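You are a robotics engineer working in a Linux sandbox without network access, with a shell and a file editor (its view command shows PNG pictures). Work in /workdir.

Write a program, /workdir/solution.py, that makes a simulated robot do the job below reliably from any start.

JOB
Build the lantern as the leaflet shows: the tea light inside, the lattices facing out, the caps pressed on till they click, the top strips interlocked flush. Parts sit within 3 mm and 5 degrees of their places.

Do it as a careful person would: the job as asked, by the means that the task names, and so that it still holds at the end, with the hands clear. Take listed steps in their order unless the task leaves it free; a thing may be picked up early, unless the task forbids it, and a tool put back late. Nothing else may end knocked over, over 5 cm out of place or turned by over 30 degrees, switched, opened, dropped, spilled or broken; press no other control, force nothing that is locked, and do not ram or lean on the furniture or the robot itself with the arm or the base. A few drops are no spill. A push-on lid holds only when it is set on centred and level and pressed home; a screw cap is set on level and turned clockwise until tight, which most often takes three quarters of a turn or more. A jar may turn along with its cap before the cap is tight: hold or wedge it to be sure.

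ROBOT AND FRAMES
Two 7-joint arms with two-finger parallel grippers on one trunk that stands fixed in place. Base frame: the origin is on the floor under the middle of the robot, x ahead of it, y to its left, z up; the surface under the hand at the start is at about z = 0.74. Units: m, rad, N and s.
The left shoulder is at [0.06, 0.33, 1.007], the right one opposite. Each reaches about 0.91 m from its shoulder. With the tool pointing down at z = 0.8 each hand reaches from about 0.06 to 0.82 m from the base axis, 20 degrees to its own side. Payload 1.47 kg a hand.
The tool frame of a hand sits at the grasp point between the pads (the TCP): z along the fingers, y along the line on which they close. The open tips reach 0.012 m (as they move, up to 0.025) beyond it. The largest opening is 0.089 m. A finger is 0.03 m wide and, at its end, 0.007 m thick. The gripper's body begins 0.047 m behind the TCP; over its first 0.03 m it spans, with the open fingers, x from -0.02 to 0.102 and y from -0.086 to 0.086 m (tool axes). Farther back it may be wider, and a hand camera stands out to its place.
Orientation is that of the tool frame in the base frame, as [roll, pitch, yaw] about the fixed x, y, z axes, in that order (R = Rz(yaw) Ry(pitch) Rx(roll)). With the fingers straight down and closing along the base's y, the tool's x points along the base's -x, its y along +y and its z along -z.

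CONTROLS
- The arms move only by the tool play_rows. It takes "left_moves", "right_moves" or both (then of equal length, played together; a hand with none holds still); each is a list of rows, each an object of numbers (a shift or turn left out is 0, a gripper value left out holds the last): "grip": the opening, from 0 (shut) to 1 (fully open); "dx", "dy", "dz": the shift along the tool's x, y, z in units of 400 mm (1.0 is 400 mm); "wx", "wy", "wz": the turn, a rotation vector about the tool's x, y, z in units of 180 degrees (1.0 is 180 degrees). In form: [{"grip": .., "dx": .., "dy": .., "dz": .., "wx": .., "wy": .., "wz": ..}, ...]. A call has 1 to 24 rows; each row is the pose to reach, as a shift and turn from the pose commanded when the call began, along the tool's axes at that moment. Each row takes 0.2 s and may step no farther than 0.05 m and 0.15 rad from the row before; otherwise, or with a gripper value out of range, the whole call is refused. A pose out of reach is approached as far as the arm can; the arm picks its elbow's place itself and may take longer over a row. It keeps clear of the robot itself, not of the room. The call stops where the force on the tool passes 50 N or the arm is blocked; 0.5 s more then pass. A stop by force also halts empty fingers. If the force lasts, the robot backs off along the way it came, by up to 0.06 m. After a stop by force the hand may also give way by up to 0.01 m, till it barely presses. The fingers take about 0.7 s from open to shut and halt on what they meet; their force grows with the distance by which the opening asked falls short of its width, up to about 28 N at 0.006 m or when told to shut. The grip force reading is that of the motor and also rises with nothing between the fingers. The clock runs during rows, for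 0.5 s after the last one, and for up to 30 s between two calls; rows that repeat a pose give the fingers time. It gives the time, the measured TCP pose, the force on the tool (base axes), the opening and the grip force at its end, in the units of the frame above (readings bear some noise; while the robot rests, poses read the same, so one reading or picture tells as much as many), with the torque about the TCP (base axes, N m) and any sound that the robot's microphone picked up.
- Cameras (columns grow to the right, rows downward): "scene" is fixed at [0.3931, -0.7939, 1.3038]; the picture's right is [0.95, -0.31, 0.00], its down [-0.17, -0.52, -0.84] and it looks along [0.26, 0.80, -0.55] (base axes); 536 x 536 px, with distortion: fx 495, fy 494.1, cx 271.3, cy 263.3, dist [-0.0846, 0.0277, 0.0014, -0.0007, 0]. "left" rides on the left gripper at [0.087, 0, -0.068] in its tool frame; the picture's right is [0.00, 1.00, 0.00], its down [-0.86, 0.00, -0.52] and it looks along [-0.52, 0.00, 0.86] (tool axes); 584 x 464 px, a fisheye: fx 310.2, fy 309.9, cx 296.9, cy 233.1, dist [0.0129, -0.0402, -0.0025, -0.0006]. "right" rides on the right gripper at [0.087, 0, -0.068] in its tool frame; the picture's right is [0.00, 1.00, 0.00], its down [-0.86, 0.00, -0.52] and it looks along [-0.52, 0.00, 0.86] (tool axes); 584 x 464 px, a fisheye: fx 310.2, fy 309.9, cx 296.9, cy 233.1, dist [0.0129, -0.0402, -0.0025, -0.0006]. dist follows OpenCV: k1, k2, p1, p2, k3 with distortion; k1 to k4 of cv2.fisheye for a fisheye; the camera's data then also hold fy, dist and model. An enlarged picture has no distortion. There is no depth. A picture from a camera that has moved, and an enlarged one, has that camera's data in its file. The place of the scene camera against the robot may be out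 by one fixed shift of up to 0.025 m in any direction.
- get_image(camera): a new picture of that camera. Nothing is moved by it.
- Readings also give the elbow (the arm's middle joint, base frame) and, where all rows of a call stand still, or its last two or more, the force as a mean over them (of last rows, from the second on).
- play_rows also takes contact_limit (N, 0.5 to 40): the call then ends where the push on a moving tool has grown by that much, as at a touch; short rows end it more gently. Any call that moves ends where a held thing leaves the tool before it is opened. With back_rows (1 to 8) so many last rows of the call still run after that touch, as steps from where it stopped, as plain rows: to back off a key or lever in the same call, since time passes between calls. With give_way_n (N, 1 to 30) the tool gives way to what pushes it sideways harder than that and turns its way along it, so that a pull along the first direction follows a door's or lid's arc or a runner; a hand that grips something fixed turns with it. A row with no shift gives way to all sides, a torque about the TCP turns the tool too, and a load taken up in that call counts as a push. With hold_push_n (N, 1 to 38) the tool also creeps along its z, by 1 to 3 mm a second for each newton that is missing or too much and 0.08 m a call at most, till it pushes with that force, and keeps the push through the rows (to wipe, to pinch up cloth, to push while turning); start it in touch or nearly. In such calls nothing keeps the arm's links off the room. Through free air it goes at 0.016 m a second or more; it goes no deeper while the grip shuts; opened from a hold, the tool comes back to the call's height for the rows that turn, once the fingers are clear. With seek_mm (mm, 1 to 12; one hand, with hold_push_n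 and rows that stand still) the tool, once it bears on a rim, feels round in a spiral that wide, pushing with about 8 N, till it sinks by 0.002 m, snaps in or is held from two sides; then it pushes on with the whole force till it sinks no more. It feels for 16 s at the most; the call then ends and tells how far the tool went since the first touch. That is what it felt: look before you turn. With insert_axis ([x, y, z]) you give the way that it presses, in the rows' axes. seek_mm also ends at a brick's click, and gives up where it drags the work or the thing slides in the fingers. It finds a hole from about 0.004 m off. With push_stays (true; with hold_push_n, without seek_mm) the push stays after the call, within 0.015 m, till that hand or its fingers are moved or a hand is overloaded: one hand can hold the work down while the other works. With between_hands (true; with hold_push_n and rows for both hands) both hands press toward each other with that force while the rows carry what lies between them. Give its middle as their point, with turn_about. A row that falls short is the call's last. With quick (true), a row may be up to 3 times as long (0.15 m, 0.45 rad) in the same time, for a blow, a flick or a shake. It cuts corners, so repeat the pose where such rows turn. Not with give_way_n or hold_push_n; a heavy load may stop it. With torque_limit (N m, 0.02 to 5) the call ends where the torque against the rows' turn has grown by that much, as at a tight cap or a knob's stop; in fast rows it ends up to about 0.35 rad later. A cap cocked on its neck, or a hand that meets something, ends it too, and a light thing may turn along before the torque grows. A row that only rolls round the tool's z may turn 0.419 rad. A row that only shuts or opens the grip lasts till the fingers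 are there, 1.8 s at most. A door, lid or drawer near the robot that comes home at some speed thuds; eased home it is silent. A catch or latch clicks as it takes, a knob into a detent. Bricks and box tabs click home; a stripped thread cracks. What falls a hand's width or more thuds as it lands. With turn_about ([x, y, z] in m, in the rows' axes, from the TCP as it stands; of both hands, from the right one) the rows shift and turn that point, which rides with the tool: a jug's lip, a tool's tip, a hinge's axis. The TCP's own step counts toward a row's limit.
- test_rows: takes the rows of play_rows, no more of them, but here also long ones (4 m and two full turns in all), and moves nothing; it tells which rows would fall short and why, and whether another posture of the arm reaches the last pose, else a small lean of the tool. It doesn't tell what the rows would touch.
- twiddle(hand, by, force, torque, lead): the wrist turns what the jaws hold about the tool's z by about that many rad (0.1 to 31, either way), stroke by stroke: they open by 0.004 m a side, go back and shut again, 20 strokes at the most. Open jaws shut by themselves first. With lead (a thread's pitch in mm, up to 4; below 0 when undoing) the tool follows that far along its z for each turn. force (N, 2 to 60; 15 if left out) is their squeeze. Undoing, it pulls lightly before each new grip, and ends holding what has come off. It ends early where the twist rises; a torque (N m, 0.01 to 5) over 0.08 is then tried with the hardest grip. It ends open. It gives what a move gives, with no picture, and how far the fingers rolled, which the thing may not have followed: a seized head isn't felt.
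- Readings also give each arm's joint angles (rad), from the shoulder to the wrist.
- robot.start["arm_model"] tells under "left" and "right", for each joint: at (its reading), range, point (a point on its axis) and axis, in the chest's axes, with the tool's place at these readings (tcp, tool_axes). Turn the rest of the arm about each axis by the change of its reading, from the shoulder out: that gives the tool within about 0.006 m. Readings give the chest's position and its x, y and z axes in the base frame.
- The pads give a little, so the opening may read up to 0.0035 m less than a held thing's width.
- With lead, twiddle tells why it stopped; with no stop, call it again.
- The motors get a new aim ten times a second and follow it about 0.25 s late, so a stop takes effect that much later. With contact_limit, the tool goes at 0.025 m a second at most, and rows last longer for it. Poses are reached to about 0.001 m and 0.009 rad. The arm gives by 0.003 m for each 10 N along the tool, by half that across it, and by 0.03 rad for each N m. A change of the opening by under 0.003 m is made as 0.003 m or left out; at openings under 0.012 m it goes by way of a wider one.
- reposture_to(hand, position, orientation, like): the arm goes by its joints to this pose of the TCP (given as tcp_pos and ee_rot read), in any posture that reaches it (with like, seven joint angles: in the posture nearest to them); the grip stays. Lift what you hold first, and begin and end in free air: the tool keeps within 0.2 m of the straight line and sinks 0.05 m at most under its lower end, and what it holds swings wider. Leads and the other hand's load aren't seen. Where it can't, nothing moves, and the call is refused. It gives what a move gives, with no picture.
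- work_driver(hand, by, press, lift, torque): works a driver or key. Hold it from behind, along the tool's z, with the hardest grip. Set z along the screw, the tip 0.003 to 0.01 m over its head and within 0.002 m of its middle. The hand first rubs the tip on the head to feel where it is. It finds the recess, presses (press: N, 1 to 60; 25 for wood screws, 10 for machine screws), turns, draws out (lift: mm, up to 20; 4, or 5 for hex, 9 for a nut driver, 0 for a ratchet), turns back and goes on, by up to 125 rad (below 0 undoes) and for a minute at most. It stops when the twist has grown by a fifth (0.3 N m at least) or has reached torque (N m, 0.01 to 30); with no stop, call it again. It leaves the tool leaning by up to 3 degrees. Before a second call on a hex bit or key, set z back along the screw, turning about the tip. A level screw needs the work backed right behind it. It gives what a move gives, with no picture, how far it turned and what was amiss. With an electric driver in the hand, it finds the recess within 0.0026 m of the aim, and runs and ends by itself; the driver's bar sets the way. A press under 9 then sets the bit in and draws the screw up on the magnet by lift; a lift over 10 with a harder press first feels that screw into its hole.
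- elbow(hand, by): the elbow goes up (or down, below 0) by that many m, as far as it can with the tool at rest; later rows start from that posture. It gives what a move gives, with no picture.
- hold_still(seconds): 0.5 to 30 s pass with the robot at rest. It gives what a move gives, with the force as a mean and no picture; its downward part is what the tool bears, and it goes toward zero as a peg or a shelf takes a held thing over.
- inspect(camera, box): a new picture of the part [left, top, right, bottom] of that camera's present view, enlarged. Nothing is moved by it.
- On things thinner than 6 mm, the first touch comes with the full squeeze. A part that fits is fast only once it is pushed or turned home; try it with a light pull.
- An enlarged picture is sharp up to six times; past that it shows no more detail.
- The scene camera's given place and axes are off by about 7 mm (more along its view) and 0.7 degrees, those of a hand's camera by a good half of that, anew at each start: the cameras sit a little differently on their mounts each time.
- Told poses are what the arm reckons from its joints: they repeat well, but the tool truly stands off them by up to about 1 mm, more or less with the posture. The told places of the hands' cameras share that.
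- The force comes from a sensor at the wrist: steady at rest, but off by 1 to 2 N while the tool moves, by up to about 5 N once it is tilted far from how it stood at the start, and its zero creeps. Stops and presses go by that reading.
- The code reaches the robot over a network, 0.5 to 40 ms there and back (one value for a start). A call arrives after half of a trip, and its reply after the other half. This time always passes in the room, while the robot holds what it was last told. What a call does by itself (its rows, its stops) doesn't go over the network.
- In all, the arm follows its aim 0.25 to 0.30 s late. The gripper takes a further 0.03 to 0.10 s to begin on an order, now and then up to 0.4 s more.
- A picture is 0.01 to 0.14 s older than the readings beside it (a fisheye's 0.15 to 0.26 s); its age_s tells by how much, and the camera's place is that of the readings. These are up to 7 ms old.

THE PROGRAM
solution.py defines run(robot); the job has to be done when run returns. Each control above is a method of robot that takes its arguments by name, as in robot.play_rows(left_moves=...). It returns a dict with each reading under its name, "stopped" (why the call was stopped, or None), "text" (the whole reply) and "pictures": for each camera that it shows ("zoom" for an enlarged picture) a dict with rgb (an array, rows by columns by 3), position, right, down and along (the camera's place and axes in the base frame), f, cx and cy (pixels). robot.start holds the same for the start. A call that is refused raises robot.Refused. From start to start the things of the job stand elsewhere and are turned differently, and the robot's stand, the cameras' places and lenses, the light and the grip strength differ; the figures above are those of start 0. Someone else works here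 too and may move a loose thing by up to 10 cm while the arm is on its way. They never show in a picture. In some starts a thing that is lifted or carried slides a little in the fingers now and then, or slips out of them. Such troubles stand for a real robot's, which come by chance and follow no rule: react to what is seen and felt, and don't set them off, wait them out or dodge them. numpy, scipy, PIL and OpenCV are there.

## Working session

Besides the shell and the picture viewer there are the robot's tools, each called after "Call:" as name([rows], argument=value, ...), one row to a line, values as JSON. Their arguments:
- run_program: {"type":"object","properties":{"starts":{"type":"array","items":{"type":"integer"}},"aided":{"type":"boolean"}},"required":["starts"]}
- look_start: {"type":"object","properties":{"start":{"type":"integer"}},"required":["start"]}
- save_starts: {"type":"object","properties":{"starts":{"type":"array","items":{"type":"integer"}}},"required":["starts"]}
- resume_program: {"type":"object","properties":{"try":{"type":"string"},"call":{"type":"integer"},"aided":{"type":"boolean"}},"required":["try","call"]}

Start 0 reads:
time_s: 0.0
left_tcp_pos: [0.5847, 0.2298, 0.9894]
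left_ee_rot: [-3.14, 0.0, 3.141]
left_contact_force: [0.0, 0.0, 0.0]
left_moment: [0.0, 0.0, 0.0]
left_width: 0.0887
left_finger_force: 0.0
left_joint angles: [-0.391, 0.246, 0.651, 1.724, -0.157, 1.222, -2.843]
left_elbow: [0.1758, 0.3433, 1.281]
right_tcp_pos: [0.4146, -0.2064, 1.0322]
right_ee_rot: [-3.141, 0.0, -3.142]
right_contact_force: [0.0, 0.0, 0.0]
right_moment: [0.0, 0.0, 0.0]
right_width: 0.0887
right_finger_force: 0.1
right_joint angles: [1.386, -0.576, -0.833, 2.183, -0.422, 1.386, -2.417]
right_elbow: [0.0739, -0.465, 1.2722]
chest position: [-0.0002, -0.0, 1.007]
chest axes: [[1.0, 0.0004, 0.0], [-0.0004, 1.0, 0.0], [0.0, 0.0, 1.0]]
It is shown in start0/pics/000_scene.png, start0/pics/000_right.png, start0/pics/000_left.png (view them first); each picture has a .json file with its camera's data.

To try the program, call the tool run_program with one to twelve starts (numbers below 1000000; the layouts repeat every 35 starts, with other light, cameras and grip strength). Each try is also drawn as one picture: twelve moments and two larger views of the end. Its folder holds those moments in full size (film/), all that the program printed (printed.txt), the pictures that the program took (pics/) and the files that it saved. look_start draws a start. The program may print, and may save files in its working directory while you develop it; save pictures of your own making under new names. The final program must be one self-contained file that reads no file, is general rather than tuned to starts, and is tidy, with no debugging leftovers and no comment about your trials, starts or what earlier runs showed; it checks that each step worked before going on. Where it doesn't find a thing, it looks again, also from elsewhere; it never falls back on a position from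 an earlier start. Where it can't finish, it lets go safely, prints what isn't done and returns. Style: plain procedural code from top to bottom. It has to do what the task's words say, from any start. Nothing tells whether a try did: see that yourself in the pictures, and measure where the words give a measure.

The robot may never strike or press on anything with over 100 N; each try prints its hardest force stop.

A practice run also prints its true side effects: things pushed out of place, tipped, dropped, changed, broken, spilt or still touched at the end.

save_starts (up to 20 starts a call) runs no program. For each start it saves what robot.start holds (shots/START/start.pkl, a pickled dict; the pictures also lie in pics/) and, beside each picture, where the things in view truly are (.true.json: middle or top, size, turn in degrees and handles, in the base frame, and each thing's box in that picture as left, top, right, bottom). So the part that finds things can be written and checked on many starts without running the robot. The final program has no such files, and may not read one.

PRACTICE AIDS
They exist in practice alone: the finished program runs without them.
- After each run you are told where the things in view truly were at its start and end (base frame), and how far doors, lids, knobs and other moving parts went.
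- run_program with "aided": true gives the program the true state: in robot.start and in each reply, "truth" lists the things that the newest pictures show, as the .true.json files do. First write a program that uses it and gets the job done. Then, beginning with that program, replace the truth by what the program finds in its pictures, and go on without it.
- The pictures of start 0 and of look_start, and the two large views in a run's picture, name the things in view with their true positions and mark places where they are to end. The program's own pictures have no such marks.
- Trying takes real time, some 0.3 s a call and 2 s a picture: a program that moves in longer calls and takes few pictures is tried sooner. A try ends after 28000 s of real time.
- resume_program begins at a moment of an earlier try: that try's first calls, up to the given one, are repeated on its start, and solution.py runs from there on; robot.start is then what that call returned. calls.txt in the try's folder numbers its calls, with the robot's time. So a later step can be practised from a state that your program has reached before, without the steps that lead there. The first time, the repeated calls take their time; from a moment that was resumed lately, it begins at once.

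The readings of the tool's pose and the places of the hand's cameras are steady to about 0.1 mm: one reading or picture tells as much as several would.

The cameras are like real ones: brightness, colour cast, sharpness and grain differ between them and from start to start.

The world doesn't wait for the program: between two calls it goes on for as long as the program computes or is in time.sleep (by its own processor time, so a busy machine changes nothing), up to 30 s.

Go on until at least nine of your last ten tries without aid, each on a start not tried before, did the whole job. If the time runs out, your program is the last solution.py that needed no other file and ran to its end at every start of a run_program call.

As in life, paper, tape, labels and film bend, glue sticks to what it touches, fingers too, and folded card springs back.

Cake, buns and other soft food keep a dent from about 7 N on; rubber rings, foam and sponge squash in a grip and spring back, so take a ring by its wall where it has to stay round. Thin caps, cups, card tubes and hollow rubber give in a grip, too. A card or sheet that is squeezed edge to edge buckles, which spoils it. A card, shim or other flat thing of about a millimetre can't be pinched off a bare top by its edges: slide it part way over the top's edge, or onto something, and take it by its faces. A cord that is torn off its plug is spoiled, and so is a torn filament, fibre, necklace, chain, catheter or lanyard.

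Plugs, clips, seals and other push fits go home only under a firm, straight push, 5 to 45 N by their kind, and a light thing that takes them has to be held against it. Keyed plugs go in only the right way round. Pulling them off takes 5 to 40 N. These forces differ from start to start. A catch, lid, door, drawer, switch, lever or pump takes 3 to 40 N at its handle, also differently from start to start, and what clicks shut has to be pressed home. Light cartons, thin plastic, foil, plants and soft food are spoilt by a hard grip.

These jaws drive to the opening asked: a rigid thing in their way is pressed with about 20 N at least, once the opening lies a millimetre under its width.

```bash
cd /workdir; ls -laR . | head -50; cat start0/pics/*.json; nproc; free -g; python3 -V; pip list 2>/dev/null
```

```text
.:
total 16
drwxr-xr-x  4 agent agent 4096 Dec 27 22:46 .
drwxr-xr-x 22 root  root  4096 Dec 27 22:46 ..
drwxr-xr-x  2 agent agent 4096 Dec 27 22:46 pics
drwxr-xr-x  3 agent agent 4096 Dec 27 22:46 start0

./pics:
total 8
drwxr-xr-x 2 agent agent 4096 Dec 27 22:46 .
drwxr-xr-x 4 agent agent 4096 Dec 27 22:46 ..

./start0:
total 12
drwxr-xr-x 3 agent agent 4096 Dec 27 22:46 .
drwxr-xr-x 4 agent agent 4096 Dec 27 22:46 ..
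drwxr-xr-x 2 agent agent 4096 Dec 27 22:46 pics

./start0/pics:
total 1176
drwxr-xr-x 2 agent agent   4096 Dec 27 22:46 .
drwxr-xr-x 3 agent agent   4096 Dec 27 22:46 ..
-rw-r--r-- 1 agent agent    274 Jan  1  1970 000_left.json
-rw-r--r-- 1 agent agent 357082 Jan  1  1970 000_left.png
-rw-r--r-- 1 agent agent    275 Jan  1  1970 000_right.json
-rw-r--r-- 1 agent agent 402201 Jan  1  1970 000_right.png
-rw-r--r-- 1 agent agent    278 Jan  1  1970 000_scene.json
-rw-r--r-- 1 agent agent 415495 Jan  1  1970 000_scene.png
{"position": [0.4978, 0.2304, 1.0569], "right": [0.0003, 1.0, -0.0026], "down": [0.8558, 0.0012, 0.5172], "along": [0.5172, -0.0024, -0.8558], "f": 310.2, "cx": 296.9, "cy": 233.1, "fy": 309.9, "dist": [0.0129, -0.0402, -0.0025, -0.0006], "model": "fisheye", "age_s": 0.213}{"position": [0.3287, -0.2065, 1.0996], "right": [0.0004, 1.0, -0.0012], "down": [0.8558, 0.0003, 0.5173], "along": [0.5174, -0.0013, -0.8558], "f": 310.2, "cx": 296.9, "cy": 233.1, "fy": 309.9, "dist": [0.0129, -0.0402, -0.0025, -0.0006], "model": "fisheye", "age_s": 0.175}{"position": [0.3931, -0.7939, 1.3038], "right": [0.9516, -0.3074, 0.0], "down": [-0.1687, -0.5223, -0.8359], "along": [0.2569, 0.7955, -0.5488], "f": 495.0, "cx": 271.3, "cy": 263.3, "fy": 494.1, "dist": [-0.0846, 0.0277, 0.0014, -0.0007, 0], "model": "radial", "age_s": 0.058}2
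               total        used        free      shared  buff/cache   available
Mem:               3           0           3           0           0           3
Swap:              0           0           0
Python 3.13.15
```

View /workdir/start0/pics/000_scene.png

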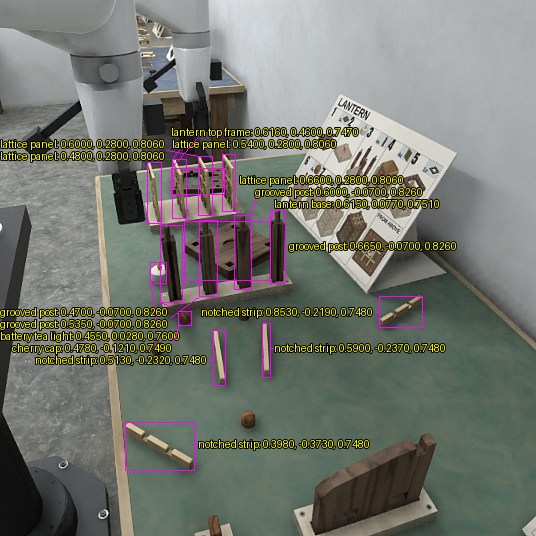

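View /workdir/start0/pics/000_right.png

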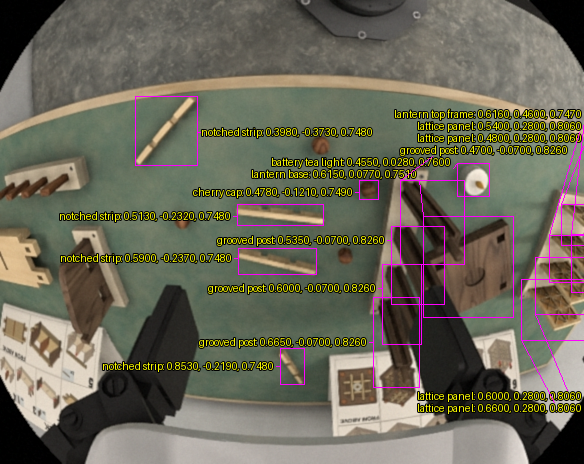

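View /workdir/start0/pics/000_left.png

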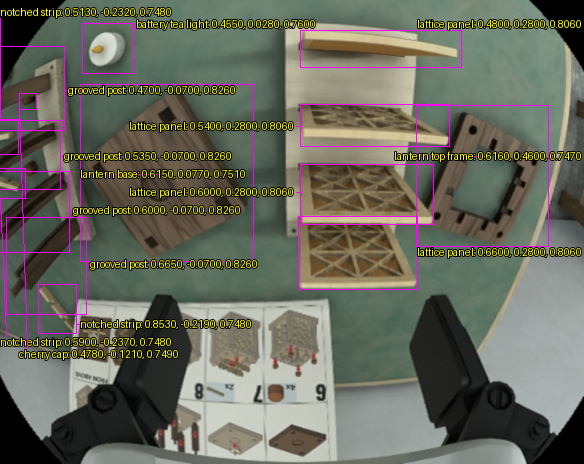

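Call:
save_starts(starts=[0,1,2,3,4,5,6,7,8,9,10,11,12,13,14,15,16,17,18,19])

```text
shots/0: start.pkl, pics/000_scene.true.json, pics/000_right.true.json, pics/000_left.true.json
shots/1: start.pkl, pics/000_scene.true.json, pics/000_right.true.json, pics/000_left.true.json
shots/2: start.pkl, 
shots/3: start.pkl, 
shots/4: start.pkl, 
shots/5: start.pkl, 
shots/6: start.pkl, pics/000_scene.true.json, pics/000_right.true.json, pics/000_left.true.json
shots/7: start.pkl, 
shots/8: start.pkl, pics/000_scene.true.json, pics/000_right.true.json, pics/000_left.true.json
shots/9: start.pkl, pics/000_scene.true.json, pics/000_right.true.json, pics/000_left.true.json
shots/10: start.pkl, pics/000_scene.true.json, pics/000_right.true.json, pics/000_left.true.json
shots/11: start.pkl, 
shots/12: start.pkl, pics/000_scene.true.json, pics/000_right.true.json, pics/000_left.true.json
shots/13: start.pkl, 
shots/14: start.pkl, 
shots/15: start.pkl, 
shots/16: start.pkl, 
shots/17: start.pkl, 
shots/18: start.pkl, pics/000_scene.true.json, pics/000_right.true.json, pics/000_left.true.json
shots/19: start.pkl, pics/000_scene.true.json, pics/000_right.true.json, pics/000_left.true.json
```

Call:
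look_start(start=1)

```text
time_s: 0.0
left_tcp_pos: [0.447, 0.2469, 0.9841]
left_ee_rot: [3.142, 0.0, -3.14]
left_contact_force: [0.0, 0.0, 0.0]
left_moment: [0.0, 0.0, 0.0]
left_width: 0.0889
left_finger_force: 0.1
left_joint angles: [1.389, -0.534, -1.005, 2.234, -0.471, 1.25, -2.527]
left_elbow: [0.081, 0.461, 1.2742]
right_tcp_pos: [0.4515, -0.1987, 0.9818]
right_ee_rot: [3.142, 0.0, 3.142]
right_contact_force: [0.0, 0.0, 0.0]
right_moment: [0.0, 0.0, 0.0]
right_width: 0.0889
right_finger_force: 0.0
right_joint angles: [1.7, -0.616, -1.152, 2.175, -0.579, 1.297, -2.337]
right_elbow: [0.1271, -0.4738, 1.2592]
chest position: [-0.0001, -0.0001, 1.0071]
chest axes: [[1.0, 0.0004, 0.0], [-0.0004, 1.0, 0.0], [0.0, 0.0, 1.0]]
pictures: runs/002_start1/pics/000_scene.png, runs/002_start1/pics/000_right.png, runs/002_start1/pics/000_left.png
```

```bash
cd /workdir; ls -R shots/0 shots/2 runs | head -50; cat shots/0/pics/000_scene.true.json; echo; python3 -c "
import pickle
d=pickle.load(open('shots/0/start.pkl','rb'))
for k,v in d.items():
    if k=='pictures':
        for kk,vv in v.items(): print(kk,{a:(b if a!='rgb' else b.shape) for a,b in vv.items()})
    else: print(k,':',v)
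"; python3 -c "
import numpy, scipy, cv2, PIL; print(numpy.__version__, scipy.__version__, cv2.__version__, PIL.__version__)"; python3 -c "import matplotlib"; python3 -c "import numba"; which gcc g++
```

```text
runs:
002_start1

runs/002_start1:
pics

runs/002_start1/pics:
000_left.json
000_left.png
000_right.json
000_right.png
000_scene.json
000_scene.png

shots/0:
pics
start.pkl

shots/0/pics:
000_left.json
000_left.png
000_left.true.json
000_right.json
000_right.png
000_right.true.json
000_scene.json
000_scene.png
000_scene.true.json

shots/2:
pics
start.pkl

shots/2/pics:
000_left.json
000_left.png
000_right.json
000_right.png
000_scene.json
000_scene.png
{"time_s": 0.0, "things": [{"name": "lantern base", "centre": [0.615, 0.077, 0.751], "size": [0.148, 0.148, 0.022], "yaw": -153.0, "tilt": 0, "foot_top_z": [0.74, 0.762], "box": [184, 221, 270, 280]}, {"name": "battery tea light", "centre": [0.455, 0.028, 0.76], "size": [0.038, 0.038, 0.04], "yaw": -34.0, "tilt": 0, "foot_top_z": [0.74, 0.78], "box": [150, 262, 166, 283]}, {"name": "grooved post", "centre": [0.47, -0.07, 0.826], "size": [0.022, 0.022, 0.163], "yaw": -180.0, "tilt": 0, "foot_top_z": [0.744, 0.907], "box": [160, 225, 182, 302]}, {"name": "lattice panel", "centre": [0.48, 0.28, 0.806], "size": [0.097, 0.006, 0.124], "yaw": -90.0, "tilt": 0, "foot_top_z": [0.744, 0.868], "box": [147, 162, 161, 223]}, {"name": "notched strip", "centre": [0.853, -0.219, 0.748], "size": [0.112, 0.008, 0.016], "yaw": 20.0, "tilt": 0, "foot_top_z": [0.74, 0.756], "box": [379, 296, 422, 327]}, {"name": "grooved post", "centre": [0.535, -0.07, 0.826], "size": [0.022, 0.022, 0.163], "yaw": 90.0, "tilt": 0, "foot_top_z": [0.744, 0.907], "box": [199, 220, 217, 296]}, {"name": "lattice panel", "centre": [0.54, 0.28, 0.806], "size":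 [0.097, 0.006, 0.124], "yaw": -90.0, "tilt": 0, "foot_top_z": [0.744, 0.868], "box": [172, 159, 186, 218]}, {"name": "notched strip", "centre": [0.398, -0.373, 0.748], "size": [0.112, 0.008, 0.016], "yaw": 131.0, "tilt": 0, "foot_top_z": [0.74, 0.756], "box": [125, 422, 194, 470]}, {"name": "grooved post", "centre": [0.6, -0.07, 0.826], "size": [0.022, 0.022, 0.163], "yaw": 90.0, "tilt": 0, "foot_top_z": [0.744, 0.907], "box": [234, 215, 251, 289]}, {"name": "lattice panel", "centre": [0.6, 0.28, 0.806], "size": [0.097, 0.006, 0.124], "yaw": -90.0, "tilt": 0, "foot_top_z": [0.744, 0.868], "box": [198, 156, 212, 215]}, {"name": "notched strip", "centre": [0.59, -0.237, 0.748], "size": [0.112, 0.008, 0.016], "yaw": -105.0, "tilt": 180, "foot_top_z": [0.74, 0.756], "box": [262, 323, 270, 377]}, {"name": "grooved post", "centre": [0.665, -0.07, 0.826], "size": [0.022, 0.022, 0.163], "yaw": -180.0, "tilt": 0, "foot_top_z": [0.744, 0.907], "box": [270, 210, 285, 283]}, {"name": "lattice panel", "centre": [0.66, 0.28, 0.806], "size": [0.097, 0.006, 0.124], "yaw": -90.0, "tilt": 0, "foot_top_z": [0.744, 0.868], "box": [222, 154, 235, 211]}, {"name": "notched strip", "centre": [0.513, -0.232, 0.748], "size": [0.112, 0.008, 0.016], "yaw": -97.0, "tilt": 180, "foot_top_z": [0.74, 0.756], "box": [213, 330, 225, 385]}, {"name": "lantern top frame", "centre": [0.616, 0.46, 0.747], "size": [0.14, 0.14, 0.014], "yaw": 167.0, "tilt": 0, "foot_top_z": [0.74, 0.754], "box": [171, 168, 224, 194]}, {"name": "cherry cap", "centre": [0.478, -0.121, 0.749], "size": [0.02, 0.02, 0.019], "yaw": -89.0, "tilt": 0, "foot_top_z": [0.74, 0.759], "box": [178, 311, 191, 325]}]}
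stopped : None
text : time_s: 0.0
left_tcp_pos: [0.5847, 0.2298, 0.9894]
left_ee_rot: [-3.14, 0.0, 3.141]
left_contact_force: [0.0, 0.0, 0.0]
left_moment: [0.0, 0.0, 0.0]
left_width: 0.0887
left_finger_force: 0.0
left_joint angles: [-0.391, 0.246, 0.651, 1.724, -0.157, 1.222, -2.843]
left_elbow: [0.1758, 0.3433, 1.281]
right_tcp_pos: [0.4146, -0.2064, 1.0322]
right_ee_rot: [-3.141, 0.0, -3.142]
right_contact_force: [0.0, 0.0, 0.0]
right_moment: [0.0, 0.0, 0.0]
right_width: 0.0887
right_finger_force: 0.1
right_joint angles: [1.386, -0.576, -0.833, 2.183, -0.422, 1.386, -2.417]
right_elbow: [0.0739, -0.465, 1.2722]
chest position: [-0.0002, -0.0, 1.007]
chest axes: [[1.0, 0.0004, 0.0], [-0.0004, 1.0, 0.0], [0.0, 0.0, 1.0]]
time_s : 0.0
left_tcp_pos : [0.5847, 0.2298, 0.9894]
left_ee_rot : [-3.14, 0.0, 3.141]
left_contact_force : [0.0, 0.0, 0.0]
left_moment : [0.0, 0.0, 0.0]
left_width : 0.0887
left_finger_force : 0.0
left_joint angles : [-0.391, 0.246, 0.651, 1.724, -0.157, 1.222, -2.843]
left_elbow : [0.1758, 0.3433, 1.281]
right_tcp_pos : [0.4146, -0.2064, 1.0322]
right_ee_rot : [-3.141, 0.0, -3.142]
right_contact_force : [0.0, 0.0, 0.0]
right_moment : [0.0, 0.0, 0.0]
right_width : 0.0887
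right_finger_force : 0.1
right_joint angles : [1.386, -0.576, -0.833, 2.183, -0.422, 1.386, -2.417]
right_elbow : [0.0739, -0.465, 1.2722]
chest position : [-0.0002, -0.0, 1.007]
chest axes : [[1.0, 0.0004, 0.0], [-0.0004, 1.0, 0.0], [0.0, 0.0, 1.0]]
scene {'position': array([ 0.3931, -0.7939,  1.3038]), 'right': array([ 0.9516, -0.3074,  0.    ]), 'down': array([-0.1687, -0.5223, -0.8359]), 'along': array([ 0.2569,  0.7955, -0.5488]), 'f': 495.0, 'cx': 271.3, 'cy': 263.3, 'fy': 494.1, 'dist': array([-0.0846,  0.0277,  0.0014, -0.0007,  0.    ]), 'model': 'radial', 'age_s': 0.058, 'rgb': (536, 536, 3)}
right {'position': array([ 0.3287, -0.2065,  1.0996]), 'right': array([ 4.0e-04,  1.0e+00, -1.2e-03]), 'down': array([8.558e-01, 3.000e-04, 5.173e-01]), 'along': array([ 0.5174, -0.0013, -0.8558]), 'f': 310.2, 'cx': 296.9, 'cy': 233.1, 'fy': 309.9, 'dist': array([ 0.0129, -0.0402, -0.0025, -0.0006]), 'model': 'fisheye', 'age_s': 0.175, 'rgb': (464, 584, 3)}
left {'position': array([0.4978, 0.2304, 1.0569]), 'right': array([ 3.0e-04,  1.0e+00, -2.6e-03]), 'down': array([0.8558, 0.0012, 0.5172]), 'along': array([ 0.5172, -0.0024, -0.8558]), 'f': 310.2, 'cx': 296.9, 'cy': 233.1, 'fy': 309.9, 'dist': array([ 0.0129, -0.0402, -0.0025, -0.0006]), 'model': 'fisheye', 'age_s': 0.213, 'rgb': (464, 584, 3)}
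arm_model : {'left': {'at': [-0.39095, 0.24679, 0.65083, 1.72491, -0.15656, 1.22191, -2.84314], 'range': [[-3.05433, 3.05433], [-2.02458, 2.05949], [-3.05433, 3.05433], [-0.05236, 3.15905], [-3.05433, 3.05433], [-1.65806, 3.10669], [-3.05433, 3.05433]], 'point': [[0.06, 0.33, 0.0], [0.06, 0.33, 0.0], [0.1262, 0.3573, 0.2841], [0.1757, 0.3433, 0.2739], [0.5119, 0.2523, 0.2291], [0.5119, 0.2523, 0.2291], [0.5846, 0.2297, 0.1322]], 'axis': [[0.0, 0.0, -1.0], [-0.381, 0.9246, 0.0], [-0.2258, -0.0931, -0.9697], [0.2401, 0.9594, -0.148], [-0.8983, 0.2774, 0.3409], [0.2945, 0.9556, -0.0015], [-0.0006, 0.0017, 1.0]], 'slides': [False, False, False, False, False, False, False], 'tcp': [0.5847, 0.2294, -0.0176], 'tool_axes': [[-1.0, 0.0006, -0.0006], [0.0006, 1.0, -0.0017], [0.0006, -0.0017, -1.0]]}, 'right': {'at': [1.38562, -0.57526, -0.83165, 2.18341, -0.42167, 1.38666, -2.41763], 'range': [[-3.05433, 3.05433], [-2.02458, 2.05949], [-3.05433, 3.05433], [-0.05236, 3.15905], [-3.05433, 3.05433], [-1.65806, 3.10669], [-3.05433, 3.05433]], 'point': [[0.06, -0.33, 0.0], [0.06, -0.33, 0.0], [0.0307, -0.4867, 0.2458], [0.0743, -0.4647, 0.2651], [0.3574, -0.257, 0.2721], [0.3574, -0.257, 0.2721], [0.4144, -0.2067, 0.1751]], 'axis': [[0.0, 0.0, 1.0], [-0.9829, 0.1841, 0.0], [-0.1002, -0.5347, 0.8391], [-0.5479, 0.7336, 0.4021], [0.7371, 0.6507, -0.1827], [-0.6619, 0.7496, -0.0004], [0.0006, 0.0, -1.0]], 'slides': [False, False, False, False, False, False, False], 'tcp': [0.4145, -0.2067, 0.0253], 'tool_axes': [[-1.0, 0.0007, -0.0006], [0.0007, 1.0, 0.0], [0.0006, 0.0, -1.0]]}}
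2.3.5 1.16.1 4.12.0 12.3.0Traceback (most recent call last):
  File "<string>", line 1, in <module>
    import matplotlib
ModuleNotFoundError: No module named 'matplotlib'
Traceback (most recent call last):
  File "<string>", line 1, in <module>
    import numba
ModuleNotFoundError: No module named 'numba'
which: no gcc in (/usr/local/sbin:/usr/local/bin:/usr/sbin:/usr/bin:/sbin:/bin)
which: no g++ in (/usr/local/sbin:/usr/local/bin:/usr/sbin:/usr/bin:/sbin:/bin)
```

View /workdir/runs/002_start1/pics/000_scene.png

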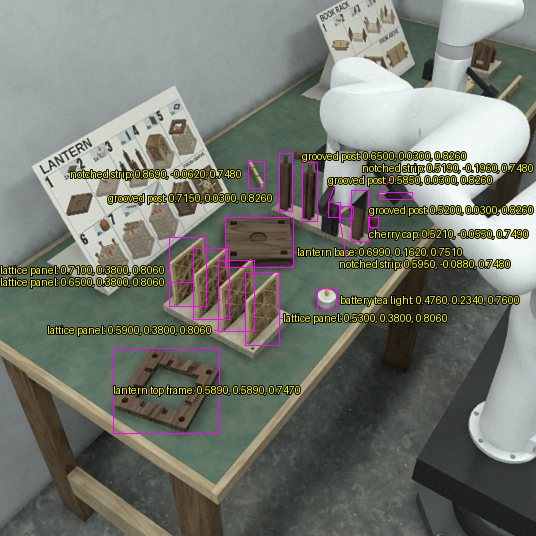

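Call:
save_starts(starts=[20,21,22,23,24,25,26,27,28,29,30,31,32,33,34])

```text
shots/20: start.pkl, 
shots/21: start.pkl, 
shots/22: start.pkl, pics/000_scene.true.json, pics/000_right.true.json, pics/000_left.true.json
shots/23: start.pkl, pics/000_scene.true.json, pics/000_right.true.json, pics/000_left.true.json
shots/24: start.pkl, 
shots/25: start.pkl, 
shots/26: start.pkl, 
shots/27: start.pkl, pics/000_scene.true.json, pics/000_right.true.json, pics/000_left.true.json
shots/28: start.pkl, 
shots/29: start.pkl, pics/000_scene.true.json, pics/000_right.true.json, pics/000_left.true.json
shots/30: start.pkl, pics/000_scene.true.json, pics/000_right.true.json, pics/000_left.true.json
shots/31: start.pkl, 
shots/32: start.pkl, 
shots/33: start.pkl, pics/000_scene.true.json, pics/000_right.true.json, pics/000_left.true.json
shots/34: start.pkl, 
```

```bash
cd /workdir; mkdir -p tmp; cat > tmp/mont.py <<'E'
import sys, numpy as np
from PIL import Image, ImageDraw
def mont(files, out, cols=3, w=None, labels=None):
    ims=[Image.open(f).convert('RGB') if isinstance(f,str) else Image.fromarray(f) for f in files]
    if w: ims=[i.resize((w,int(i.height*w/i.width)),Image.LANCZOS) for i in ims]
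    W=max(i.width for i in ims);H=max(i.height for i in ims)
    rows=(len(ims)+cols-1)//cols
    M=Image.new('RGB',(W*cols,H*rows))
    for k,i in enumerate(ims):
        M.paste(i,((k%cols)*W,(k//cols)*H))
        if labels: ImageDraw.Draw(M).text(((k%cols)*W+3,(k//cols)*H+3),str(labels[k]),fill=(255,255,0))
    M.save(out)
if __name__=='__main__':
    mont(sys.argv[4:],sys.argv[1],int(sys.argv[2]),int(sys.argv[3]) or None, labels=[f.split('/')[-1] for f in sys.argv[4:]])
E
python3 -c "
import sys; sys.path.insert(0,'tmp')
from mont import mont
mont([f'shots/{i}/pics/000_scene.png' for i in range(12)],'tmp/m0.png',4,480,list(range(12)))
"
```

```text
(no output)
```

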